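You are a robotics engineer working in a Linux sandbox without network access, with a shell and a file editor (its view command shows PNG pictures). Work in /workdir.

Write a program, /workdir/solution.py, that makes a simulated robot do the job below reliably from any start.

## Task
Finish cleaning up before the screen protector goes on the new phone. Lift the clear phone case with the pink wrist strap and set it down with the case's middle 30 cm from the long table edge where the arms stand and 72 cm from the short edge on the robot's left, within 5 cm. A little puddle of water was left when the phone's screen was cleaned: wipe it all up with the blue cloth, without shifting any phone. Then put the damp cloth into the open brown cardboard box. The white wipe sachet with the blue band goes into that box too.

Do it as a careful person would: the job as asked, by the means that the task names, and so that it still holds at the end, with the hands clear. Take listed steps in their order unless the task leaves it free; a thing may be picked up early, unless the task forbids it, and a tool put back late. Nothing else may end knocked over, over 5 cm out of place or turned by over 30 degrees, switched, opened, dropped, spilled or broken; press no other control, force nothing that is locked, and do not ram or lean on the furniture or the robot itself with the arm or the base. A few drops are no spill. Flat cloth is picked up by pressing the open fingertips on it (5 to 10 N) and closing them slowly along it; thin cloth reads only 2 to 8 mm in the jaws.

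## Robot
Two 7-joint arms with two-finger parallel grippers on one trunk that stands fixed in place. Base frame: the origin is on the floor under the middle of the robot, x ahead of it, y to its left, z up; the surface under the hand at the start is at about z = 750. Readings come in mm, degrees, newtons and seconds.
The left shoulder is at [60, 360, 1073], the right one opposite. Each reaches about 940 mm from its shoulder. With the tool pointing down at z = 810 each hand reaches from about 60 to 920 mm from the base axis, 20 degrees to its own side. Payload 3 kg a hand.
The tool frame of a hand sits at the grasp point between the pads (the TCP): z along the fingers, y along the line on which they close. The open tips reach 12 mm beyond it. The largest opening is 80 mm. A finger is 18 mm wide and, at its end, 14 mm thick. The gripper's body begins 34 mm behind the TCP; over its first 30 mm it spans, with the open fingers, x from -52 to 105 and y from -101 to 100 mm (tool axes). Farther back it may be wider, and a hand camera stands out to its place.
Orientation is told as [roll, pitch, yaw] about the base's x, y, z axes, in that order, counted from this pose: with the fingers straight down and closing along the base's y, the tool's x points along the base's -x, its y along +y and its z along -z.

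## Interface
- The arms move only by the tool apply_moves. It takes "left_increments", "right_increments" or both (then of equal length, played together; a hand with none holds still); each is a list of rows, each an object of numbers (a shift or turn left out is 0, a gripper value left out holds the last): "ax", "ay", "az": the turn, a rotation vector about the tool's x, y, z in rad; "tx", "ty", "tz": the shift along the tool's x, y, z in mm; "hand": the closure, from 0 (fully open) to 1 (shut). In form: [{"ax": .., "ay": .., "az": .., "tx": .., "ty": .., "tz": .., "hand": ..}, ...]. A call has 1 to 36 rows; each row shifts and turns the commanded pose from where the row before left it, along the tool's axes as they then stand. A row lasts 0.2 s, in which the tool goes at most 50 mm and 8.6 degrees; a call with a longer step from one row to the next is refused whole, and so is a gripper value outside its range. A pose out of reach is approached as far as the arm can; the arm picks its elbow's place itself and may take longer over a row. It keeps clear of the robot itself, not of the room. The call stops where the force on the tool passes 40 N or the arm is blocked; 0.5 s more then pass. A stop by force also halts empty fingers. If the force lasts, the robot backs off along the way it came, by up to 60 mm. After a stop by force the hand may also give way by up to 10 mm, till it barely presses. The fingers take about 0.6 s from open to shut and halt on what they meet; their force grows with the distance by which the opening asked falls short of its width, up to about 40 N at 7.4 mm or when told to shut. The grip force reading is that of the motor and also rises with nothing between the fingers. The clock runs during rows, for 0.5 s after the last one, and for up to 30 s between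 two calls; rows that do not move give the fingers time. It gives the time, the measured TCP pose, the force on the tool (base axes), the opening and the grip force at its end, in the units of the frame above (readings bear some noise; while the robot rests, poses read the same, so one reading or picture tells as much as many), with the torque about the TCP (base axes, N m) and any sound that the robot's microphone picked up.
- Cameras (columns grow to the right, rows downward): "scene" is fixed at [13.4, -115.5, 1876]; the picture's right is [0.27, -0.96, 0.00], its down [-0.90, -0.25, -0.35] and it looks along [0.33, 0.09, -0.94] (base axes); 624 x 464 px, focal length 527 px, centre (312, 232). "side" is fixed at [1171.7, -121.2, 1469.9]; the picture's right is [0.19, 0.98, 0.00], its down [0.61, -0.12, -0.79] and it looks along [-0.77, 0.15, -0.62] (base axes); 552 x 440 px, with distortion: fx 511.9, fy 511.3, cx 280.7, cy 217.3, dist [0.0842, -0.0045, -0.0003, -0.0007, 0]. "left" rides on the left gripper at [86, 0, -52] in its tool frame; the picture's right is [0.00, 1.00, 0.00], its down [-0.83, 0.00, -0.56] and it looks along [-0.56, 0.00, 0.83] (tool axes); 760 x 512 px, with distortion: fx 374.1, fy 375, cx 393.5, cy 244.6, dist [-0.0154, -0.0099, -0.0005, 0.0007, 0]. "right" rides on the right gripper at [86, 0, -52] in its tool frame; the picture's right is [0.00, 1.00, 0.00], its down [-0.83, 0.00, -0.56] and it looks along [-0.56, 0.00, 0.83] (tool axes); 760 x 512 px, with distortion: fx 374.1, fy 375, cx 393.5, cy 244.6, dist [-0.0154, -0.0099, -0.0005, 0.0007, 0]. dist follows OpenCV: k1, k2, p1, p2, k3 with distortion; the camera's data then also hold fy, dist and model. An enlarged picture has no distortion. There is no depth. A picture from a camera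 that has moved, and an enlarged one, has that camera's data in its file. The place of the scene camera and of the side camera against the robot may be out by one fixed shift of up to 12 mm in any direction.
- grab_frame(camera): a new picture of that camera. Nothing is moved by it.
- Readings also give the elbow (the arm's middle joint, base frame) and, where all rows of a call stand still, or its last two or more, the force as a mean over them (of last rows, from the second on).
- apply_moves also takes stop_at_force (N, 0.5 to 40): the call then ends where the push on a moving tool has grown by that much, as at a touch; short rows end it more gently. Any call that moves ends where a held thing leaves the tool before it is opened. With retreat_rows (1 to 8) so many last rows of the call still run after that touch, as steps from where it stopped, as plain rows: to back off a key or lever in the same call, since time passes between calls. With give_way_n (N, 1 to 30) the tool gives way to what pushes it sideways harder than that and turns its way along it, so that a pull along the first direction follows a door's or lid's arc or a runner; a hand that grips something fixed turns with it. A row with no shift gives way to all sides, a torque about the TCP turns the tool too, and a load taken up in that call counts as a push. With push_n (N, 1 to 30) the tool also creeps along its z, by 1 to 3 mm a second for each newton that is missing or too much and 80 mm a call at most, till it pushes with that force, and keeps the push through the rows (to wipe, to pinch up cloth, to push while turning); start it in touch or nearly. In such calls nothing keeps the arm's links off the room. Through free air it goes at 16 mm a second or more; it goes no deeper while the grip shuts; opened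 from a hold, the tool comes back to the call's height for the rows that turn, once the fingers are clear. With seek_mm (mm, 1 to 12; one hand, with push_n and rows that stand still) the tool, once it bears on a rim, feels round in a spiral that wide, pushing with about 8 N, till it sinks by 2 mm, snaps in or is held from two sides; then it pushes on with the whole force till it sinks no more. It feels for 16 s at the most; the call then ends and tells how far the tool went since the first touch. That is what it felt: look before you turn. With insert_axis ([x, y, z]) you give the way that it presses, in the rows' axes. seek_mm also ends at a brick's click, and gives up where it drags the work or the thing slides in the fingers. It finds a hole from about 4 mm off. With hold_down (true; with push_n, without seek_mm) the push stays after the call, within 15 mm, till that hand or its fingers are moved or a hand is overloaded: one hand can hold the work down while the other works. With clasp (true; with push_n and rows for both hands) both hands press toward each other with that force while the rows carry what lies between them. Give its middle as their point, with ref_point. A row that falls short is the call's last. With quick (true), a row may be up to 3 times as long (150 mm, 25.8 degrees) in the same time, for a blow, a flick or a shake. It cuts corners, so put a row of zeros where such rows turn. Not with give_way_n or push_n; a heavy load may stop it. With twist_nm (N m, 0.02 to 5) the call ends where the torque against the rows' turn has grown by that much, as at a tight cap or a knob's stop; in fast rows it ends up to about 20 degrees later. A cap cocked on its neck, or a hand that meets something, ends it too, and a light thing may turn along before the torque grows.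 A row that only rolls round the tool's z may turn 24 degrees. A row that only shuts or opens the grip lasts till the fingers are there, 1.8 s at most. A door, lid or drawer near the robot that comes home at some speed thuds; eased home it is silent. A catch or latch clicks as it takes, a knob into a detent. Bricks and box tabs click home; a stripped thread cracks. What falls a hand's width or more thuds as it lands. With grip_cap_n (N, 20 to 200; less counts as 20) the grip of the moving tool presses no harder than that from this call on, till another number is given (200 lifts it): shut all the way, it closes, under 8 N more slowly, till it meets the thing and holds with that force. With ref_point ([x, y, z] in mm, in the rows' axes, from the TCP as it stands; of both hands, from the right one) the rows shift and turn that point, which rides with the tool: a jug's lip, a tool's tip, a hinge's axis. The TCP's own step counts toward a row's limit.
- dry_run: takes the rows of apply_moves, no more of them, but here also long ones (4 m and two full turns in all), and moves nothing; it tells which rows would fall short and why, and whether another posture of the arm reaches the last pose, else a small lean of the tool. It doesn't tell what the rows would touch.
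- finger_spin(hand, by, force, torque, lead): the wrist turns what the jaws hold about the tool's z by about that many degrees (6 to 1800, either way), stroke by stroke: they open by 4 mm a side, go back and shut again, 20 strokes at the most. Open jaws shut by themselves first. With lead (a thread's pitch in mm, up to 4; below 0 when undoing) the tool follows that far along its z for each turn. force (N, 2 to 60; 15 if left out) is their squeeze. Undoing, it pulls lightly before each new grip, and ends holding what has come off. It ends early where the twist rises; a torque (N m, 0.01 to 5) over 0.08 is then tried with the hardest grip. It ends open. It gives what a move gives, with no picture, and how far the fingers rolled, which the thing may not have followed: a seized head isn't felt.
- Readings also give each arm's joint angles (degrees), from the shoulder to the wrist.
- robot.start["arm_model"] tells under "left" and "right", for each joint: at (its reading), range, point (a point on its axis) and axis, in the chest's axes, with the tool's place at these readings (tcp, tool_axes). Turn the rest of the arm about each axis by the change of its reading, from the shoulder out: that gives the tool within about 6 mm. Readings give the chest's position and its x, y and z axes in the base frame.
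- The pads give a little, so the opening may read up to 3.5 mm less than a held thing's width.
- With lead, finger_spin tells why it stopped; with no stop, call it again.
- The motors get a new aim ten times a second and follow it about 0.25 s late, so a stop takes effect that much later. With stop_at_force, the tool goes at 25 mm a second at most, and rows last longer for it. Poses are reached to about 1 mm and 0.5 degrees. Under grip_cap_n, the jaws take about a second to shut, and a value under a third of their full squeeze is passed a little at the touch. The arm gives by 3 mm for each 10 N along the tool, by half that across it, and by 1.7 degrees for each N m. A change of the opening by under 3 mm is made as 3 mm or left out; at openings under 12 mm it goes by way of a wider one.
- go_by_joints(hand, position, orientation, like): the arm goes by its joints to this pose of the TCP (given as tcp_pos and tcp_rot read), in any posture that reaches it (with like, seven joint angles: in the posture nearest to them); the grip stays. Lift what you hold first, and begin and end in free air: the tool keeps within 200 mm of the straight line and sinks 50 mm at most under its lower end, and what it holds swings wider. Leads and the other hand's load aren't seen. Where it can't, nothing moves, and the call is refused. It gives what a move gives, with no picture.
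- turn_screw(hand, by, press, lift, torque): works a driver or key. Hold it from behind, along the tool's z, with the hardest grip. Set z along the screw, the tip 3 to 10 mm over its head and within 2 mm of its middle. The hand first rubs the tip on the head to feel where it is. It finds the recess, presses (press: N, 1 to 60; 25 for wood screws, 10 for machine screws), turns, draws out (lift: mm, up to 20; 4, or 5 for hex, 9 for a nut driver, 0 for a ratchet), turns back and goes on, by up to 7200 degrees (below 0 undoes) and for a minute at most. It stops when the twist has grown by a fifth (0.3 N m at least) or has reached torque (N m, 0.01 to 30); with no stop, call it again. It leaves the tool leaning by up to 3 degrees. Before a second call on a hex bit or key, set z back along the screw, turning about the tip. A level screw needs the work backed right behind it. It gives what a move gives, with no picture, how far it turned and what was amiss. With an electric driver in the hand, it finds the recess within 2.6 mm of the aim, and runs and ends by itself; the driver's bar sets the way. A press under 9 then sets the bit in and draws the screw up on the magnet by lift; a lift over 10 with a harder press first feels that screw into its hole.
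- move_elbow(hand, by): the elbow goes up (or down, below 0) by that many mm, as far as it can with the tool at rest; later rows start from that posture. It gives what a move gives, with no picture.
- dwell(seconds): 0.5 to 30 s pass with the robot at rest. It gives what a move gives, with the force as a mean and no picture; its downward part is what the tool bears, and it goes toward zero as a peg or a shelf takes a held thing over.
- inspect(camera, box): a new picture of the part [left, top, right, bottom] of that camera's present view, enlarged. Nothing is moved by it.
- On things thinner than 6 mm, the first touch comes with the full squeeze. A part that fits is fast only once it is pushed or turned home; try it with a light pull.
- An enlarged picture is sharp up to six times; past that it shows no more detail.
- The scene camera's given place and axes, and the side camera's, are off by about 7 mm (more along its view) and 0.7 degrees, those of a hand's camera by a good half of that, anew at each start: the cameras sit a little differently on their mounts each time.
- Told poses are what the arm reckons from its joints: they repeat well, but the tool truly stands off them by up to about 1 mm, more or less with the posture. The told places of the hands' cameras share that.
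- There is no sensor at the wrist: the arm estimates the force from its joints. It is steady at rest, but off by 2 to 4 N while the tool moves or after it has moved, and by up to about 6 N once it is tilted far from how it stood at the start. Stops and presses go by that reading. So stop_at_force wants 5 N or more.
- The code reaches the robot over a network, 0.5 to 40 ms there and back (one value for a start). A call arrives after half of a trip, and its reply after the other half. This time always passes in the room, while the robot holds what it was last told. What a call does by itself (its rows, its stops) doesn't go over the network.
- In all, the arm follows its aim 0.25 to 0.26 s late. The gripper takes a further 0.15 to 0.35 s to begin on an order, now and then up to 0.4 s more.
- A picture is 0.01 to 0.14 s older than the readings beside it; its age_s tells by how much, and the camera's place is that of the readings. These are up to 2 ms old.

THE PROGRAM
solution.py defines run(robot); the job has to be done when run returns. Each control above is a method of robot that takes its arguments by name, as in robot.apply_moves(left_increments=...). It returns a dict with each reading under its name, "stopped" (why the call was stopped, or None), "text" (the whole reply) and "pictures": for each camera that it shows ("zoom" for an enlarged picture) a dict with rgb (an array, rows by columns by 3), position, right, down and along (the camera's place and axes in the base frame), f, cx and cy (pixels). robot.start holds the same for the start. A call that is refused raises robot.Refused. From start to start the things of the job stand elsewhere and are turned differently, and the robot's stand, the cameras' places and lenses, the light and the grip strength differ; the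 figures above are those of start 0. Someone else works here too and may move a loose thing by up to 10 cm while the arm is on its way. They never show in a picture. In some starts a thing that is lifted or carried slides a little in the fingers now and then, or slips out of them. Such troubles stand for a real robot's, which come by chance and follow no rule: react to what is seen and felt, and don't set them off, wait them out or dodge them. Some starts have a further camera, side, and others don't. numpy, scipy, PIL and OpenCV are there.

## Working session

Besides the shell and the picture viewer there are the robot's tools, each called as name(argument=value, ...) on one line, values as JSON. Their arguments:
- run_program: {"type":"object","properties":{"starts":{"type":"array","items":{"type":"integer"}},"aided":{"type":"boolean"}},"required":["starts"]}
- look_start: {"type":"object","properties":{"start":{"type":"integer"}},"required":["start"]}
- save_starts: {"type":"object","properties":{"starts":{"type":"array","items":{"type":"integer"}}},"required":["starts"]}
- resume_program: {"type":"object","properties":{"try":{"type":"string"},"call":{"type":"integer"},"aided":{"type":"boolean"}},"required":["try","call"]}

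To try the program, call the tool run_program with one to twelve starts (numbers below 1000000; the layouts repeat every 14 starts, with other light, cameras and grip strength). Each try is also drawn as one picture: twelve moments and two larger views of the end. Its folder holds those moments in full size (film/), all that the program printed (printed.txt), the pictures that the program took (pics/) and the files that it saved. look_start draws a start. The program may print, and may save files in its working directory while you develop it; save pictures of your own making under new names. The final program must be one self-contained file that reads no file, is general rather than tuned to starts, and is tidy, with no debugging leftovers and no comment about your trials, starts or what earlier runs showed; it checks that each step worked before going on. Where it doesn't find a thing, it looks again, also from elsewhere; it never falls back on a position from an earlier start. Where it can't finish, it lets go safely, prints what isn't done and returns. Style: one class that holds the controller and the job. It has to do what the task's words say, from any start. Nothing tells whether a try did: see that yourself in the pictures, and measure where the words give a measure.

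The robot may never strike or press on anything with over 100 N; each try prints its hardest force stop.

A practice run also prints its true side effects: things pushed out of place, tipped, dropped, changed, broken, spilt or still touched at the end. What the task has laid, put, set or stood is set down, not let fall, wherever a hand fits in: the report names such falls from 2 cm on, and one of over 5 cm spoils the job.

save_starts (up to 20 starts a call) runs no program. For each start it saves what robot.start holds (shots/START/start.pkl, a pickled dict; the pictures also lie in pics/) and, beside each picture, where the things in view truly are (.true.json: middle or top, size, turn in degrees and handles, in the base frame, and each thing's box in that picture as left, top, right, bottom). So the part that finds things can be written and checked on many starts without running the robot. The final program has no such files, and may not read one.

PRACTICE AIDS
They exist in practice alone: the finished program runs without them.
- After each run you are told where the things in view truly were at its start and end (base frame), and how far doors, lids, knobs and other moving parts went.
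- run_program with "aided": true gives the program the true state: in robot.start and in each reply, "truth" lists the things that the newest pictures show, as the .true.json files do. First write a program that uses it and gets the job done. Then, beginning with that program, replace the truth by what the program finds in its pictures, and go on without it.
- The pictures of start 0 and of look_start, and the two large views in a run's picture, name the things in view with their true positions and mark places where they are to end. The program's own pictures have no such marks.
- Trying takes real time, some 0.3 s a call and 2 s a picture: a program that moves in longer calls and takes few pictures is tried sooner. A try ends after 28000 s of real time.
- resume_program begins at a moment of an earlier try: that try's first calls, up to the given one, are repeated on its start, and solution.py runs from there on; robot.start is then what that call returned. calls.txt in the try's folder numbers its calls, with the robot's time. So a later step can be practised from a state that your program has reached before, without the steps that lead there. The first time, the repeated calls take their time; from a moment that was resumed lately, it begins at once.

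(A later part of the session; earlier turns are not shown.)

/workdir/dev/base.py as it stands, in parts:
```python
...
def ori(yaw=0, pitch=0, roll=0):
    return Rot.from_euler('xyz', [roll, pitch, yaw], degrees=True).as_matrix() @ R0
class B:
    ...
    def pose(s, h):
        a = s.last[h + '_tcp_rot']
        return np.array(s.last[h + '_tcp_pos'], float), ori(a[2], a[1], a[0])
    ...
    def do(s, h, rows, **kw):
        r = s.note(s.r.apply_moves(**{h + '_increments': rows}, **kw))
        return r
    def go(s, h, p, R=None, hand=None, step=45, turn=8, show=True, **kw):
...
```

```bash
cd /workdir; cut -c1-150 runs/013_start2/printed.txt | head -28
```

```text
== 0 90 1 0 762.5 [0.1, 0.0] F0.5 d); the commanded pose now lies on the row'
  p 762.5 [0.0, 0.0] F6.0 
  g 762.5 [0.0, 0.0] F3.1  rel [-0.6  0.2 11.5] tilt 0 open 54.2 gf 17.7
   rel [ 0.  -0.5 11.2] tilt 0 open 54.2 gf 18.5 None
   rel [-0.2 -0.2 10.9] tilt 0 open 54.2 gf 18.4 None
== 1 0 1 0 762.6 [0.1, -0.3] F-0.4 d); the commanded pose now lies on the row'
  p 762.5 [0.0, -0.2] F2.3 
  g 762.6 [0.1, 0.0] F5.8  rel [-0.5  0.5 10.6] tilt 1 open 49.0 gf 17.7
   rel [-0.6  0.4 10.7] tilt 1 open 49.0 gf 18.0 None
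   rel [ 0.1 -0.2 10.6] tilt 1 open 49.0 gf 18.6 None
== 2 90 2 0 762.4 [-0.1, 0.1] F0.9 d); the commanded pose now lies on the row'
  p 762.3 [0.0, 0.0] F11.9 
  g 762.3 [0.0, 0.0] F12.2  rel [-1.   0.3 10.3] tilt 1 open 54.2 gf 18.0
   rel [-1.1 -0.5 10.8] tilt 1 open 54.2 gf 18.4 None
   rel [-0.2  0.2 10.9] tilt 1 open 54.2 gf 17.5 None
== 3 0 2 0 762.6 [0.1, -0.3] F0.4 d); the commanded pose now lies on the row'
  p 762.5 [0.0, -0.1] F11.3 
  g 762.7 [0.3, 0.0] F1.4 d): the force on the tool passed its limit  rel [0.5 0.2 8.7] tilt 8 open 50.5 gf 2.1
   rel [-0.   0.4 41.4] tilt 0 open 51.6 gf 0.1 None
   rel [-0.9  2.  15.2] tilt 0 open 51.6 gf 0.2 None
== 4 90 1 12 762.6 [0.3, -0.1] F-0.2 d); the commanded pose now lies on the row'
  p 762.4 [0.0, -0.1] F4.9 
  g 762.4 [0.0, 0.0] F8.3  rel [-12.5  -0.7  10.4] tilt 1 open 54.2 gf 18.2
   rel [-13.6  -2.7  99.1] tilt 0 open 35.7 gf 0.1 stopped in row 9 (right hand): the held thing left the tool; the commanded pose is now the measured
   rel [-0.7 -3.6 15.5] tilt 0 open 4.1 gf 0.1 None
== 5 0 1 12 762.6 [0.2, 0.0] F-0.7 d); the commanded pose now lies on the row'
  p 762.5 [0.1, 0.0] F1.2 
  g 762.5 [-0.1, 0.1] F4.4  rel [-11.6   0.1  10.5] tilt 1 open 49.0 gf 17.6
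```

```bash
cd /workdir; cat > dev/e6.py <<'E'
def run(robot):
    b = B(robot); h = 'right'; S = 'wet wipe sachet'
    def where():
        t = b.truth[S]; p, R = b.pose(h)
        return 'rel %s tilt %s open %s gf %s' % (np.round(R.T @ (np.array(t['centre']) - p), 1), t['tilt'], b.last[h + '_opening'], b.last[h + '_grip_force'])
    def st(): return '%s %s F%s %s' % (b.last[h + '_tcp_pos'][2], b.last[h + '_tcp_rot'][:2], b.last[h + '_contact_force'][2], (b.last['stopped'] or '').replace('the force on the tool changed by as much as was asked; the commanded pose now lies on the row', '')[30:60])
    seat = b.truth[S]['centre'][1] < -300
    for k in range(7):
        axis = 90 * (k % 2 == 0)
        W = 55 if axis == 90 else 50
        for z in ((785, 775, 768, 765) if k == 0 else (768, 765)):
            c = np.array(b.truth[S]['centre']); yaw = (b.truth[S]['yaw'] + axis + 100) % 180 - 100
            b.go(h, np.array([c[0], c[1], z]), ori(yaw), hand=1 - (W + 12) / 80, show=False)
        p, R = b.pose(h); b.go(h, p - [0, 0, 8], R, step=0.5, stop_at_force=5, show=False); print('==', k, axis, st())
        if seat:
            b.do(h, [dict(hand=1.0), {}], grip_cap_n=20); print('  g', st(), where())
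            b.do(h, [dict(tz=-5)] * 3 + [dict(ay=np.radians(5))] * 5, ref_point=[0, 0, 12]); print('  a', st(), where())
            p, R = b.pose(h); b.go(h, p - [0, 0, 10], R, step=2, show=False); print('  s', st(), where())
            b.go(h, p + [0, 0, 10], ori(yaw), step=10, show=False); print('  u', st(), where())
        else:
            for under in (0.2, 0.4, 0.6):
                b.do(h, [dict(hand=1 - (W + 4) / 80), {}, {}, dict(hand=1 - (W - under) / 80), {}, {}, {}]); print('  g', under, st(), where())
                if b.last[h + '_grip_force'] > 1: break
        r = b.do(h, [dict(tz=-5)] * 2 + [dict(tz=-30)] + [dict(tz=-20), dict(tz=20)] * 14); print('  ', where(), (r['stopped'] or '')[:60])
        r = b.go(h, [320, -350, 767], step=30, show=False)
        b.do(h, [dict(hand=1 - (W + 20) / 80)])
E
cat dev/base.py dev/e6.py > solution.py
```

```text
(no output)
```

run_program(starts=[2,6], aided=true)

```text
start 2: the program ran to its end; ended at 114 s after 72 calls; force stops 4, the hardest at 40 N; side effects: none; picture: runs/014_start2/film.png
truly, at the start (base frame, mm): clear phone case middle [572.0, 234.0, 758.0], turned -133.0 degrees; clear middle patch top [500.0, -370.0, 750.0], turned -90.0 degrees; wet wipe sachet middle [335.0, -318.0, 751.0], turned -86.0 degrees; open cardboard box middle [536.0, -150.0, 815.0], turned -175.0 degrees; microfibre cloth middle [344.0, 218.0, 751.0], its own corners [[262.0, 288.0, 751.0], [274.0, 141.0, 751.0], [421.0, 149.0, 751.0], [409.0, 296.0, 751.0]], 100% lying open; strap collar middle [647.0, 158.0, 756.0], turned to -0.8 degrees (shut -95.0, open 95.0); wrist strap middle [643.0, 103.0, 754.0]; screen protector middle [536.0, 254.0, 751.0], turned -170.0 degrees; backing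 film middle [540.0, 255.0, 751.0], turned -170.0 degrees; paper sleeve middle [534.0, 269.0, 752.0]
truly, at the end (base frame, mm): clear phone case middle [572.0, 234.0, 758.0], turned -133.0 degrees; clear middle patch top [500.0, -370.0, 750.0], turned -90.0 degrees; wet wipe sachet middle [335.0, -355.0, 751.0], turned -84.0 degrees; open cardboard box middle [536.0, -150.0, 815.0], turned -175.0 degrees; microfibre cloth middle [344.0, 218.0, 751.0], its own corners [[262.0, 288.0, 751.0], [274.0, 141.0, 751.0], [421.0, 149.0, 751.0], [409.0, 296.0, 751.0]], 100% lying open; triangle card middle [419.0, -581.0, 751.0], turned -54.0 degrees; card holder middle [461.0, -557.0, 752.0], turned -92.0 degrees; new phone middle [400.0, 50.0, 755.0], turned -90.0 degrees; strap collar middle [647.0, 158.0, 756.0], turned to -0.8 degrees (shut -95.0, open 95.0); wrist strap middle [643.0, 103.0, 754.0]; screen protector middle [536.0, 254.0, 751.0], turned -170.0 degrees; backing film middle [540.0, 255.0, 751.0], turned -170.0 degrees; paper sleeve middle [534.0, 269.0, 752.0]; felt squeegee middle [759.0, -285.0, 753.0], turned -78.0 degrees
truly, parts that move: strap collar turns from -95 (shut) to 95 (open) degrees: -0.8 at the start, -0.8 to -0.8 on the way, -0.8 at the end
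tilt 1 open 49.0 gf 18.1
  a 762.9 [-0.2, 0.1] F-0.1  the force on the tool passed  rel [-0.6 -0.  10.9] tilt 1 open 49.0 gf 17.4
  s 762.5 [-0.2, 0.1] F-0.2  the force on the tool passed  rel [-0.6  0.1 10.5] tilt 1 open 49.0 gf 17.5
  u 772.4 [0.4, 0.1] F-0.4  rel [-0.6  0.3 10.4] tilt 1 open 49.0 gf 17.5
   rel [-0.4 -0.5 11. ] tilt 1 open 49.0 gf 17.6 
== 2 90 762.4 [-0.2, 0.0] F1.7  's line, as far along as the 
  g 762.5 [-0.2, 0.0] F0.9  rel [ 0.5 -0.1 10.5] tilt 1 open 54.2 gf 17.5
  a 776.8 [0.0, 25.3] F0.7  rel [ 0.7 -0.2 11.2] tilt 25 open 54.2 gf 17.8
  s 767.8 [0.1, 25.0] F6.0  rel [ 1.3 -0.1 10.3] tilt 20 open 54.2 gf 18.3
  u 785.1 [-0.2, 0.0] F0.6  rel [ 0.6  0.4 10.1] tilt 5 open 54.2 gf 17.7
   rel [ 0.6  0.6 10.3] tilt 5 open 54.2 gf 17.5 
== 3 0 762.4 [0.0, 0.0] F0.0 : 's line, as far along as the
  g 762.5 [0.1, 0.0] F-0.4  rel [-0.1  0.4 10.5] tilt 2 open 49.0 gf 17.7
  a 767.2 [0.1, 0.0] F0.2  rel [-0.1  0.3 10.2] tilt 2 open 49.0 gf 17.7
  s 762.6 [0.1, 0.0] F0.0  the force on the tool passed  rel [-0.3 -0.4 10.6] tilt 2 open 49.0 gf 17.4
  u 762.3 [0.1, 0.0] F4.0  the force on the tool passed  rel [-0.4  0.3 10.3] tilt 2 open 49.0 gf 17.6
   rel [-0.4 -0.4 10.4] tilt 2 open 49.0 gf 17.5 
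== 4 90 762.6 [-0.2, 0.2] F-0.4  's line, as far along as the 
  g 762.7 [-0.2, 0.2] F-1.0  rel [ 0.5 -0.4 10.7] tilt 1 open 54.2 gf 18.4
  a 771.6 [-0.1, 0.4] F-0.8  the held thing left the tool; rel [ 0.3 -2.5 20.6] tilt 0 open 39.4 gf 0.0
  s 764.7 [0.1, 0.1] F15.1  rel [ 0.2 -1.3 13.7] tilt 0 open 0.0 gf 24.8
  u 777.8 [-0.1, 0.4] F-0.8  rel [ 0.  -1.  26.8] tilt 0 open 0.0 gf 24.5
   rel [ 0.  -0.7 39.5] tilt 0 open 0.0 gf 25.1 
== 5 0 762.3 [0.0, 0.1] F0.3  's line, as far along as the 
  g 766.0 [0.7, 0.2] F12.1  rel [-1.9 11.2 13.1] tilt 7 open 25.8 gf 17.8
  a 777.2 [0.2, 6.5] F-0.8  rel [-2.  15.2 26.2] tilt 0 open 0.0 gf 0.0
  s 766.5 [0.2, 6.7] F-0.9  rel [-2.5 15.1 15.4] tilt 0 open 0.0 gf 0.1
  u 782.1 [-0.1, 1.9] F-0.9  rel [ 0.4 13.7 31.1] tilt 0 open 0.0 gf 0.1
   rel [ 0.4 12.9 36. ] tilt 0 open 0.0 gf 0.0 
== 6 90 762.5 [-0.3, 0.1] F2.4  's line, as far along as the 
  g 762.5 [-0.2, 0.1] F0.7  rel [-0.9 -0.4 11.5] tilt 0 open 54.2 gf 17.8
  a 770.9 [-0.2, 0.2] F0.1  the held thing left the tool; rel [ 0.1 -3.1 19.9] tilt 0 open 36.2 gf 0.0
  s 764.6 [0.0, 0.0] F18.4  rel [-0.4 -4.9 13.6] tilt 0 open 0.0 gf 6.8
  u 777.1 [-0.1, 0.2] F0.4  rel [ 0.1 -3.6 26.1] tilt 0 open 0.0 gf 0.6
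   rel [ 0.3 -3.5 43.4] tilt 0 open 0.0 gf 0.1

start 6: the program ran to its end; ended at 138 s after 63 calls; force stops 0; side effects: none; picture: runs/014_start6/film.png
truly, at the start (base frame, mm): clear phone case middle [572.0, 334.0, 758.0], turned -133.0 degrees; clear middle patch top [500.0, -270.0, 750.0], turned -90.0 degrees; wet wipe sachet middle [348.0, -186.0, 751.0], turned -109.0 degrees; open cardboard box middle [561.0, -24.0, 815.0], turned -12.0 degrees; microfibre cloth middle [344.0, 318.0, 751.0], its own corners [[262.0, 388.0, 751.0], [274.0, 241.0, 751.0], [421.0, 249.0, 751.0], [409.0, 396.0, 751.0]], 100% lying open; screen protector middle [536.0, 354.0, 751.0], turned -170.0 degrees; backing film middle [540.0, 355.0, 751.0], turned -170.0 degrees; paper sleeve middle [534.0, 369.0, 752.0]; strap ring middle [640.0, 275.0, 756.0], turned to 0.1 degrees (shut -55.0, open 105.0); strap collar middle [647.0, 258.0, 756.0], turned to -0.8 degrees (shut -95.0, open 95.0); felt squeegee middle [759.0, -185.0, 753.0], turned -78.0 degrees; wrist strap middle [643.0, 203.0, 754.0]
truly, at the end (base frame, mm): clear phone case middle [572.0, 334.0, 758.0], turned -133.0 degrees; clear middle patch top [500.0, -270.0, 750.0], turned -90.0 degrees; wet wipe sachet middle [320.0, -356.0, 751.0], turned -108.0 degrees; open cardboard box middle [561.0, -24.0, 815.0], turned -12.0 degrees; microfibre cloth middle [344.0, 318.0, 751.0], its own corners [[262.0, 388.0, 751.0], [274.0, 241.0, 751.0], [421.0, 249.0, 751.0], [409.0, 396.0, 751.0]], 100% lying open; trapezium card middle [336.0, -491.0, 750.0], turned -86.0 degrees; triangle card middle [419.0, -481.0, 751.0], turned -54.0 degrees; star card middle [359.0, -513.0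, 751.0], turned -90.0 degrees; circle card middle [400.0, -503.0, 750.0], turned -90.0 degrees; card holder middle [461.0, -457.0, 752.0], turned -92.0 degrees; clear wrapper middle [433.0, -583.0, 752.0]; square card middle [300.0, -608.0, 750.0], turned -80.0 degrees; spare card holder middle [481.0, -691.0, 751.0], turned 96.0 degrees; screen protector middle [536.0, 354.0, 751.0], turned -170.0 degrees; backing film middle [540.0, 355.0, 751.0], turned -170.0 degrees; paper sleeve middle [534.0, 369.0, 752.0]
truly, parts that move: strap ring turns from -55 (shut) to 105 (open) degrees: 0.1 at the start, 0.1 to 0.1 on the way, 0.1 at the end; strap collar turns from -95 (shut) to 95 (open) degrees: -0.8 at the start, -0.8 to -0.8 on the way, -0.8 at the end; new phone volume down key slides from 0 (shut) to 1 (open) mm: -0 at the start, -0 to -0 on the way, -0 at the end; new phone volume up key slides from 0 (shut) to 1 (open) mm: -0 at the start, -0 to -0 on the way, -0 at the end
== 0 90 762.3 [0.0, 0.2] F0.7  's line, as far along as the 
  g 0.2 762.3 [0.0, 0.2] F0.7  rel [-1.  -0.2 11.3] tilt 0 open 55.1 gf 0.0
  g 0.4 762.3 [0.0, 0.2] F0.7  rel [-1.  -0.2 11.3] tilt 0 open 55.1 gf 0.0
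  g 0.6 762.3 [0.0, 0.2] F0.8  rel [-1.  -0.2 11.3] tilt 0 open 54.7 gf 2.8
   rel [-0.4 -0.4 10.4] tilt 0 open 54.7 gf 2.4 
== 1 0 762.2 [-0.1, -0.1] F3.7  's line, as far along as the 
  g 0.2 762.1 [0.0, -0.1] F0.2  rel [ 0.7 -0.3 10.1] tilt 1 open 49.8 gf 0.8
  g 0.4 762.1 [0.0, -0.1] F-0.3  rel [ 0.6 -0.4 11.1] tilt 0 open 50.2 gf 0.1
  g 0.6 762.1 [0.0, -0.1] F0.5  rel [ 0.6 -0.6 11.1] tilt 0 open 49.8 gf 3.4
   rel [ 0.1 -0.3 11.2] tilt 0 open 49.8 gf 2.9 
== 2 90 762.6 [-0.2, 0.2] F0.8  's line, as far along as the 
  g 0.2 762.6 [-0.2, 0.2] F0.2  rel [-0.3 -0.3 10.6] tilt 1 open 54.7 gf 0.5
  g 0.4 762.6 [-0.2, 0.2] F0.2  rel [-0.2 -0.2 11.6] tilt 0 open 55.1 gf 0.4
  g 0.6 762.6 [-0.2, 0.2] F0.0  rel [-0.2 -0.2 11.6] tilt 0 open 54.7 gf 3.2
   rel [-0.1 -0.4 11.4] tilt 0 open 54.7 gf 3.0 
== 3 0 762.2 [0.1, 0.0] F-1.1  's line, as far along as the 
  g 0.2 762.2 [0.1, 0.0] F-1.0  rel [ 0.9 -0.6 10.2] tilt 2 open 49.8 gf 0.2
  g 0.4 762.2 [0.1, 0.0] F-1.1  rel [ 0.9 -0.6 11.2] tilt 0 open 50.2 gf 0.2
  g 0.6 762.3 [0.1, 0.0] F-0.9  rel [ 0.9 -0.5 11.3] tilt 0 open 49.8 gf 2.8
   rel [ 0.3 -1.1 65.8] tilt 0 open 49.0 gf 0.1 stopped in row 17 (right hand): the held thing left the tool
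== 4 90 762.3 [-0.3, 0.1] F1.7  's line, as far along as the 
  g 0.2 762.3 [-0.3, 0.1] F1.6  rel [-0.  -0.6 11.3] tilt 0 open 55.1 gf 0.4
  g 0.4 762.4 [-0.3, 0.1] F1.4  rel [-0.  -0.6 11.4] tilt 0 open 55.1 gf 0.0
  g 0.6 762.4 [-0.3, 0.1] F1.4  rel [-0.  -0.6 11.4] tilt 0 open 54.7 gf 2.9
   rel [ 0.8 -1.  20.8] tilt 0 open 54.0 gf 0.0 stopped in row 2 (right hand): the held thing left the tool;
== 5 0 762.3 [0.0, -0.1] F2.7  's line, as far along as the 
  g 0.2 762.3 [-0.1, -0.1] F-0.1  rel [ 0.5  0.2 11.3] tilt 0 open 50.2 gf 1.3
   rel [ 0.4  0.8 51. ] tilt 0 open 49.8 gf 0.0 
== 6 90 762.4 [0.1, 0.1] F0.0  's line, as far along as the 
  g 0.2 762.4 [0.1, 0.1] F-0.3  rel [-0.8 -0.4 10.4] tilt 2 open 55.1 gf 0.1
  g 0.4 762.4 [0.1, 0.1] F1.1  rel [-0.8 -0.4 11.4] tilt 0 open 55.1 gf 0.1
  g 0.6 762.4 [0.1, 0.1] F0.8  rel [-0.8 -0.4 11.4] tilt 0 open 54.7 gf 2.2
   rel [-1.8 -2.1 66.6] tilt 0 open 54.0 gf 0.0 stopped in row 5 (right hand): the held thing left the tool;
```

```bash
cd /workdir; cut -c1-130 runs/014_start2/printed.txt; cut -c1-130 runs/01[45]_start6/printed.txt
```

```text
== 0 90 762.5 [-0.1, 0.0] F1.9  's line, as far along as the 
  g 762.5 [-0.2, 0.0] F0.8  rel [-0.   0.  11.5] tilt 0 open 54.2 gf 17.9
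  a 777.2 [-0.1, 2.0] F-0.3  the held thing left the tool; rel [-0.  -3.  26.2] tilt 0 open 24.1 gf 0.1
  s 767.3 [-0.1, 2.0] F0.1  rel [-0.  -3.2 16.3] tilt 0 open 0.0 gf 28.7
  u 787.1 [-0.2, 0.0] F-1.0  rel [ 1.2 -2.4 36.1] tilt 0 open 0.0 gf 29.1
   rel [ 1.5 -3.  45.3] tilt 0 open 0.0 gf 28.7 
== 1 0 762.5 [0.2, 0.1] F-0.4  's line, as far along as the 
  g 762.6 [0.2, 0.1] F-0.8  rel [ 0.1 -0.3 10.6] tilt 1 open 49.0 gf 18.1
  a 762.9 [-0.2, 0.1] F-0.1  the force on the tool passed  rel [-0.6 -0.  10.9] tilt 1 open 49.0 gf 17.4
  s 762.5 [-0.2, 0.1] F-0.2  the force on the tool passed  rel [-0.6  0.1 10.5] tilt 1 open 49.0 gf 17.5
  u 772.4 [0.4, 0.1] F-0.4  rel [-0.6  0.3 10.4] tilt 1 open 49.0 gf 17.5
   rel [-0.4 -0.5 11. ] tilt 1 open 49.0 gf 17.6 
== 2 90 762.4 [-0.2, 0.0] F1.7  's line, as far along as the 
  g 762.5 [-0.2, 0.0] F0.9  rel [ 0.5 -0.1 10.5] tilt 1 open 54.2 gf 17.5
  a 776.8 [0.0, 25.3] F0.7  rel [ 0.7 -0.2 11.2] tilt 25 open 54.2 gf 17.8
  s 767.8 [0.1, 25.0] F6.0  rel [ 1.3 -0.1 10.3] tilt 20 open 54.2 gf 18.3
  u 785.1 [-0.2, 0.0] F0.6  rel [ 0.6  0.4 10.1] tilt 5 open 54.2 gf 17.7
   rel [ 0.6  0.6 10.3] tilt 5 open 54.2 gf 17.5 
== 3 0 762.4 [0.0, 0.0] F0.0 : 's line, as far along as the
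  g 762.5 [0.1, 0.0] F-0.4  rel [-0.1  0.4 10.5] tilt 2 open 49.0 gf 17.7
  a 767.2 [0.1, 0.0] F0.2  rel [-0.1  0.3 10.2] tilt 2 open 49.0 gf 17.7
  s 762.6 [0.1, 0.0] F0.0  the force on the tool passed  rel [-0.3 -0.4 10.6] tilt 2 open 49.0 gf 17.4
  u 762.3 [0.1, 0.0] F4.0  the force on the tool passed  rel [-0.4  0.3 10.3] tilt 2 open 49.0 gf 17.6
   rel [-0.4 -0.4 10.4] tilt 2 open 49.0 gf 17.5 
== 4 90 762.6 [-0.2, 0.2] F-0.4  's line, as far along as the 
  g 762.7 [-0.2, 0.2] F-1.0  rel [ 0.5 -0.4 10.7] tilt 1 open 54.2 gf 18.4
  a 771.6 [-0.1, 0.4] F-0.8  the held thing left the tool; rel [ 0.3 -2.5 20.6] tilt 0 open 39.4 gf 0.0
  s 764.7 [0.1, 0.1] F15.1  rel [ 0.2 -1.3 13.7] tilt 0 open 0.0 gf 24.8
  u 777.8 [-0.1, 0.4] F-0.8  rel [ 0.  -1.  26.8] tilt 0 open 0.0 gf 24.5
   rel [ 0.  -0.7 39.5] tilt 0 open 0.0 gf 25.1 
== 5 0 762.3 [0.0, 0.1] F0.3  's line, as far along as the 
  g 766.0 [0.7, 0.2] F12.1  rel [-1.9 11.2 13.1] tilt 7 open 25.8 gf 17.8
  a 777.2 [0.2, 6.5] F-0.8  rel [-2.  15.2 26.2] tilt 0 open 0.0 gf 0.0
  s 766.5 [0.2, 6.7] F-0.9  rel [-2.5 15.1 15.4] tilt 0 open 0.0 gf 0.1
  u 782.1 [-0.1, 1.9] F-0.9  rel [ 0.4 13.7 31.1] tilt 0 open 0.0 gf 0.1
   rel [ 0.4 12.9 36. ] tilt 0 open 0.0 gf 0.0 
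== 6 90 762.5 [-0.3, 0.1] F2.4  's line, as far along as the 
  g 762.5 [-0.2, 0.1] F0.7  rel [-0.9 -0.4 11.5] tilt 0 open 54.2 gf 17.8
  a 770.9 [-0.2, 0.2] F0.1  the held thing left the tool; rel [ 0.1 -3.1 19.9] tilt 0 open 36.2 gf 0.0
  s 764.6 [0.0, 0.0] F18.4  rel [-0.4 -4.9 13.6] tilt 0 open 0.0 gf 6.8
  u 777.1 [-0.1, 0.2] F0.4  rel [ 0.1 -3.6 26.1] tilt 0 open 0.0 gf 0.6
   rel [ 0.3 -3.5 43.4] tilt 0 open 0.0 gf 0.1 
== 0 90 762.3 [0.0, 0.2] F0.7  's line, as far along as the 
  g 0.2 762.3 [0.0, 0.2] F0.7  rel [-1.  -0.2 11.3] tilt 0 open 55.1 gf 0.0
  g 0.4 762.3 [0.0, 0.2] F0.7  rel [-1.  -0.2 11.3] tilt 0 open 55.1 gf 0.0
  g 0.6 762.3 [0.0, 0.2] F0.8  rel [-1.  -0.2 11.3] tilt 0 open 54.7 gf 2.8
   rel [-0.4 -0.4 10.4] tilt 0 open 54.7 gf 2.4 
== 1 0 762.2 [-0.1, -0.1] F3.7  's line, as far along as the 
  g 0.2 762.1 [0.0, -0.1] F0.2  rel [ 0.7 -0.3 10.1] tilt 1 open 49.8 gf 0.8
  g 0.4 762.1 [0.0, -0.1] F-0.3  rel [ 0.6 -0.4 11.1] tilt 0 open 50.2 gf 0.1
  g 0.6 762.1 [0.0, -0.1] F0.5  rel [ 0.6 -0.6 11.1] tilt 0 open 49.8 gf 3.4
   rel [ 0.1 -0.3 11.2] tilt 0 open 49.8 gf 2.9 
== 2 90 762.6 [-0.2, 0.2] F0.8  's line, as far along as the 
  g 0.2 762.6 [-0.2, 0.2] F0.2  rel [-0.3 -0.3 10.6] tilt 1 open 54.7 gf 0.5
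  g 0.4 762.6 [-0.2, 0.2] F0.2  rel [-0.2 -0.2 11.6] tilt 0 open 55.1 gf 0.4
  g 0.6 762.6 [-0.2, 0.2] F0.0  rel [-0.2 -0.2 11.6] tilt 0 open 54.7 gf 3.2
   rel [-0.1 -0.4 11.4] tilt 0 open 54.7 gf 3.0 
== 3 0 762.2 [0.1, 0.0] F-1.1  's line, as far along as the 
  g 0.2 762.2 [0.1, 0.0] F-1.0  rel [ 0.9 -0.6 10.2] tilt 2 open 49.8 gf 0.2
  g 0.4 762.2 [0.1, 0.0] F-1.1  rel [ 0.9 -0.6 11.2] tilt 0 open 50.2 gf 0.2
  g 0.6 762.3 [0.1, 0.0] F-0.9  rel [ 0.9 -0.5 11.3] tilt 0 open 49.8 gf 2.8
   rel [ 0.3 -1.1 65.8] tilt 0 open 49.0 gf 0.1 stopped in row 17 (right hand): the held thing left the tool
== 4 90 762.3 [-0.3, 0.1] F1.7  's line, as far along as the 
  g 0.2 762.3 [-0.3, 0.1] F1.6  rel [-0.  -0.6 11.3] tilt 0 open 55.1 gf 0.4
  g 0.4 762.4 [-0.3, 0.1] F1.4  rel [-0.  -0.6 11.4] tilt 0 open 55.1 gf 0.0
  g 0.6 762.4 [-0.3, 0.1] F1.4  rel [-0.  -0.6 11.4] tilt 0 open 54.7 gf 2.9
   rel [ 0.8 -1.  20.8] tilt 0 open 54.0 gf 0.0 stopped in row 2 (right hand): the held thing left the tool;
== 5 0 762.3 [0.0, -0.1] F2.7  's line, as far along as the 
  g 0.2 762.3 [-0.1, -0.1] F-0.1  rel [ 0.5  0.2 11.3] tilt 0 open 50.2 gf 1.3
   rel [ 0.4  0.8 51. ] tilt 0 open 49.8 gf 0.0 
== 6 90 762.4 [0.1, 0.1] F0.0  's line, as far along as the 
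  g 0.2 762.4 [0.1, 0.1] F-0.3  rel [-0.8 -0.4 10.4] tilt 2 open 55.1 gf 0.1
  g 0.4 762.4 [0.1, 0.1] F1.1  rel [-0.8 -0.4 11.4] tilt 0 open 55.1 gf 0.1
  g 0.6 762.4 [0.1, 0.1] F0.8  rel [-0.8 -0.4 11.4] tilt 0 open 54.7 gf 2.2
   rel [-1.8 -2.1 66.6] tilt 0 open 54.0 gf 0.0 stopped in row 5 (right hand): the held thing left the tool;
```

```bash
cd /workdir; ls; ls dev runs shots; cat dev/base.py; cat dev/geo.py; cat dev/mont.py
```

```text
dev
pics
runs
shots
solution.py
start0
tools_overview.py
view
dev:
base.py
e1.py
e2.py
e3.py
e4.py
e5.py
e6.py
e7.py
fit.py
geo.py
mont.py

runs:
002_start0
003_start0
004_start0
005_start0
006_start0
007_start0
008_start0
009_start2
010_start2
011_start2
012_start2
013_start2
014_start2
014_start6

shots:
0
1
10
11
12
13
2
3
4
5
6
7
8
9
import numpy as np, cv2, pickle, os
from scipy.spatial.transform import Rotation as Rot
R0 = np.diag([-1.0, 1.0, -1.0])
def ori(yaw=0, pitch=0, roll=0):
    return Rot.from_euler('xyz', [roll, pitch, yaw], degrees=True).as_matrix() @ R0
class B:
    def __init__(s, robot):
        s.r = robot; s.last = robot.start; s.cmd = {}; s.n = 0; s.truth = {}
        s.note(robot.start)
        for h in ('left', 'right'): s.cmd[h] = s.pose(h)
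    def note(s, r):
        if 'left_tcp_pos' in r: s.last = r
        t = r.get('truth')
        if t:
            if isinstance(t, dict): t = t.get('things', t)
            try:
                for a in t: s.truth[a['name']] = a
            except Exception as e: print('truth', type(t), str(t)[:500])
        return r
    def pose(s, h):
        a = s.last[h + '_tcp_rot']
        return np.array(s.last[h + '_tcp_pos'], float), ori(a[2], a[1], a[0])
    def rows(s, p0, Ra, p1, Rb, step=45, turn=8):
        rv = Rot.from_matrix(Ra.T @ Rb).as_rotvec()
        n = int(max(1, np.ceil(np.linalg.norm(p1 - p0) / step), np.ceil(np.degrees(np.linalg.norm(rv)) / turn)))
        out = []; R = Ra
        for i in range(n):
            t = R.T @ (p1 - p0) / n; a = rv / n
            out.append(dict(tx=float(t[0]), ty=float(t[1]), tz=float(t[2]), ax=float(a[0]), ay=float(a[1]), az=float(a[2])))
            R = R @ Rot.from_rotvec(a).as_matrix()
        return out
    def do(s, h, rows, **kw):
        r = s.note(s.r.apply_moves(**{h + '_increments': rows}, **kw))
        return r
    def go(s, h, p, R=None, hand=None, step=45, turn=8, show=True, **kw):
        p0, Ra = s.pose(h)
        if R is None: R = Ra
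        rows = s.rows(p0, Ra, np.array(p, float), R, step, turn)
        if hand is not None: rows[0]['hand'] = hand
        for i in range(0, len(rows), 36):
            r = s.do(h, rows[i:i + 36], **kw)
            if r['stopped']: break
        if show: s.show(h, 'go %s' % np.round(p, 1))
        return r
    def show(s, h, tag=''):
        r = s.last
        print(tag, '->', r['clock'], r[h + '_tcp_pos'], r[h + '_tcp_rot'], 'F', r[h + '_contact_force'], 'open', r[h + '_opening'], r[h + '_grip_force'], r['stopped'] or '')
    def pic(s, cam, name=None, box=None):
        r = s.note(s.r.grab_frame(camera=cam) if box is None else s.r.inspect(camera=cam, box=box))
        p = r['pictures'][cam if box is None else 'zoom']
        if name: pickle.dump(p, open(name + '.pkl', 'wb')); cv2.imwrite(name + '.png', p['rgb'][:, :, ::-1])
        return p
    def view(s, h, target, dist, yaw=0, tilt=0):
        R = ori(yaw, 34 - tilt)
        along = R @ np.array([-0.56, 0, 0.83])
        cam = np.array(target, float) - along * dist
        return s.go(h, cam - R @ np.array([86., 0, -52]), R)
    def grip(s, h, opening, n=1, **kw):
        c0 = 1 - s.last[h + '_opening'] / 80; c1 = 1 - opening / 80
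        rows = [dict(hand=float(np.clip(c0 + (c1 - c0) * (i + 1) / n, 0, 1))) for i in range(n)]
        r = s.do(h, rows, **kw); s.show(h, 'grip %s' % opening); return r
    def touch(s, h, depth, f=5, step=1.0):
        p, R = s.pose(h)
        return s.go(h, p - [0, 0, depth], R, step=step, stop_at_force=f)
    def rel(s, h, d, **kw):
        p, R = s.pose(h)
        return s.go(h, p + np.array(d, float), R, **kw)
    def zoom(s, cam, p, half, name):
        c = s.r.start['pictures'][cam]
        d = np.array(p) - c['position']; z = d @ c['along']
        u = c['cx'] + c['f'] * (d @ c['right']) / z; v = c['cy'] + c['f'] * (d @ c['down']) / z
        k = c['f'] * half / z; H, W = c['rgb'].shape[:2]
        return s.pic(cam, name, [int(max(0, u - k * 1.25)), int(max(0, v - k)), int(min(W, u + k * 1.25)), int(min(H, v + k))])
    def tr(s, *names):
        for n in names:
            t = s.truth.get(n, {}); print('   truth', n, {k: v for k, v in t.items() if k in ('centre', 'yaw', 'tilt', 'foot_top_z', 'top_z', 'own_corners')})
import numpy as np, cv2, pickle, json
def load(f):
    if f.endswith('.pkl'): return pickle.load(open(f,'rb'))
    d=json.load(open(f[:-4]+'.json')); d={k:(np.array(v,float) if isinstance(v,list) else v) for k,v in d.items()}
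    d['rgb']=cv2.imread(f)[:,:,::-1].copy(); return d
def project(p,P):
    d=np.asarray(P,float)-p['position']; z=d@p['along']; x=d@p['right']/z; y=d@p['down']/z
    if p.get('dist') is not None:
        k1,k2,p1,p2,k3=p['dist']; r=x*x+y*y; g=1+k1*r+k2*r*r+k3*r**3
        x,y=x*g+2*p1*x*y+p2*(r+2*x*x), y*g+p1*(r+2*y*y)+2*p2*x*y
    return np.stack([p['cx']+p['f']*x,p['cy']+p.get('fy',p['f'])*y],-1)
def ortho(p,x0,x1,y0,y1,z,res=1.0):
    X,Y=np.meshgrid(np.arange(x0,x1,res),np.arange(y0,y1,res),indexing='ij')
    uv=project(p,np.stack([X,Y,np.full_like(X,z)],-1)).astype(np.float32)
    return cv2.remap(p['rgb'],uv[...,0],uv[...,1],cv2.INTER_LINEAR)
import sys, cv2, numpy as np
out, cols, scale = sys.argv[1], int(sys.argv[2]), float(sys.argv[3])
ims=[cv2.imread(f) for f in sys.argv[4:]]
h=max(i.shape[0] for i in ims); w=max(i.shape[1] for i in ims)
o=[]
for f,i in zip(sys.argv[4:],ims):
    c=np.zeros((h,w,3),np.uint8); c[:i.shape[0],:i.shape[1]]=i
    c=cv2.resize(c,None,fx=scale,fy=scale,interpolation=cv2.INTER_AREA if scale<1 else cv2.INTER_CUBIC)
    p=f.split('/'); cv2.putText(c,(p[-2][-10:]+'/' if len(p)>1 else '')+p[-1][:-4],(4,14),0,0.45,(0,255,255),1); o.append(c)
while len(o)%cols: o.append(o[0]*0)
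cv2.imwrite(out,np.vstack([np.hstack(o[i:i+cols]) for i in range(0,len(o),cols)]))
```

View /workdir/start0/pics/000_scene.png

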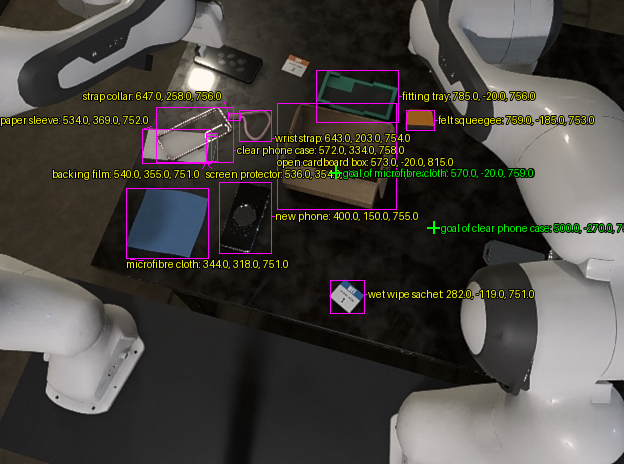

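```bash
cd /workdir; ls runs/002_start0 runs/003_start0 runs/004_start0 runs/005_start0| head -120; cat dev/e1.py; cat dev/e2.py; cat tools_overview.py | head -20; ls pics | head
```

```text
runs/002_start0:
box_top.pkl
box_top.png
calls.txt
case_obl.pkl
case_obl.png
case_top.pkl
case_top.png
case_zoom.pkl
case_zoom.png
film
film.png
left_top.pkl
left_top.png
phone_top.pkl
phone_top.png
phone_zoom.pkl
phone_zoom.png
pics
printed.txt
right_top.pkl
right_top.png
sachet_top.pkl
sachet_top.png
solution.py

runs/003_start0:
c0.pkl
c0.png
c1.pkl
c1.png
c2.pkl
c2.png
c3.pkl
c3.png
c4.pkl
c4.png
c5.pkl
c5.png
c6.pkl
c6.png
c7.pkl
c7.png
calls.txt
d0.pkl
d0.png
d1.pkl
d1.png
d2.pkl
d2.png
film
film.png
pics
printed.txt
solution.py

runs/004_start0:
calls.txt
film
film.png
pics
printed.txt
solution.py
w0.pkl
w0.png
w1.pkl
w1.png
w2.pkl
w2.png
w3.pkl
w3.png
w4.pkl
w4.png
w5.pkl
w5.png
w6.pkl
w6.png

runs/005_start0:
calls.txt
film
film.png
phone_zoom.pkl
phone_zoom.png
pics
printed.txt
s0.pkl
s0.png
s1.pkl
s1.png
s2.pkl
s2.png
s3.pkl
s3.png
s4.pkl
s4.png
solution.py
def run(robot):
    b = B(robot)
    print(os.getcwd(), os.listdir('.'))
    print(str(robot.start.get('truth'))[:600])
    r = b.go('left', [500, 300, 1100])
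    print(r['text'], list(r), list(r['pictures']))
    b.view('left', [580, 320, 755], 260, 0, 0); b.pic('left', 'case_top')
    b.view('left', [580, 320, 755], 200, 0, 34); b.pic('left', 'case_obl')
    p = b.pic('left', 'case_zoom', [200, 120, 560, 360]); print({k: (v if k != 'rgb' else v.shape) for k, v in p.items()})
    b.go('left', [400, 300, 1000], ori())
    b.view('left', [400, 150, 755], 260, 0, 0); b.pic('left', 'phone_top')
    b.pic('left', 'phone_zoom', [280, 100, 500, 390])
    b.view('left', [400, 250, 755], 500, 0, 0); b.pic('left', 'left_top')
    b.view('left', [573, 0, 755], 450, 0, 0); b.pic('left', 'box_top')
    b.view('left', [400, 250, 755], 500, 0, 0)
    b.view('right', [282, -119, 755], 260, 0, 0); b.pic('right', 'sachet_top')
    b.view('right', [450, -200, 755], 550, 0, 0); b.pic('right', 'right_top')
    print(robot.dry_run(left_increments=[dict(ty=-700., tz=300., tx=-300.)]))
def run(robot):
    b = B(robot); L = 'left'; Rr = 'right'
    b.go(Rr, [330, -650, 1150], ori(-30))
    c = np.array(b.truth['clear phone case']['centre']); n = np.array([.682, .731, 0]); l = np.array([.731, -.682, 0])
    g = c + 41 * n + 25 * l
    b.go(L, [g[0], g[1], 800], ori(-43), hand=1 - 26 / 80)
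    b.go(L, [g[0], g[1], 774], ori(-43))
    b.touch(L, 15)
    b.rel(L, [0, 0, 0.0]); b.pic(L, 'c0')
    b.rel(L, [0, 0, 2.0])
    b.grip(L, 0, 4); b.grip(L, 0)
    b.rel(L, [0, 0, 30], step=10); b.pic(L, 'c1'); b.tr('clear phone case', 'paper sleeve')
    b.rel(L, [0, 0, 270], step=25); b.pic(L, 'c2'); b.tr('clear phone case', 'wrist strap')
    b.pic('side', 'c3')
    b.go(L, [500, -240, 1060], ori(0), step=25); b.pic('side', 'c4'); b.tr('clear phone case', 'wrist strap')
    b.go(L, [580, -240, 900], ori(0), step=25); b.pic('side', 'c5')
    b.go(L, [525, -229, 785], ori(0), step=12); b.pic('side', 'c6'); b.tr('clear phone case', 'wrist strap')
    b.touch(L, 30); b.tr('clear phone case')
    b.grip(L, 26)
    b.rel(L, [0, 0, 60], step=15); b.pic(L, 'c7'); b.tr('clear phone case', 'wrist strap')
    b.rel(L, [0, 0, 200])
    c = np.array(b.truth['microfibre cloth']['centre'])
    b.go(L, [c[0], c[1], 1000], ori(0), hand=0)
    b.go(Rr, [250, -150, 1000], ori(0))
    b.go(L, [c[0], c[1], 772], ori(0))
    b.touch(L, 20)
    b.do(L, [dict()] * 4, push_n=7); b.show(L, 'push')
    b.grip(L, 0, 15, push_n=7); b.grip(L, 0)
    b.pic(L, 'd0')
    b.rel(L, [0, 0, 150], step=15); b.pic(L, 'd1'); b.zoom('side', [344, 318, 850], 130, 'd2'); b.tr('microfibre cloth')
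import pickle, json, glob, numpy as np, cv2
for s in range(14):
    d=pickle.load(open(f'shots/{s}/start.pkl','rb'))
    print('==',s,d['left_tcp_pos'],d['right_tcp_pos'],d['left_tcp_rot'],d['right_tcp_rot'],d['chest position'],list(d['pictures']), d['pictures']['scene']['position'],d['pictures']['scene']['f'],d['pictures']['scene']['rgb'].shape, d['pictures']['left']['f'], d['pictures']['left']['rgb'].shape)
    T={}
    for f in glob.glob(f'shots/{s}/pics/*.true.json'):
        for t in json.load(open(f))['things']: T[t['name']]=t
    for n,t in sorted(T.items()):
        print('   ',n,t.get('centre',t.get('top')),t.get('size'),t.get('yaw'),t.get('tilt'),t.get('foot_top_z',t.get('top_z')))
```

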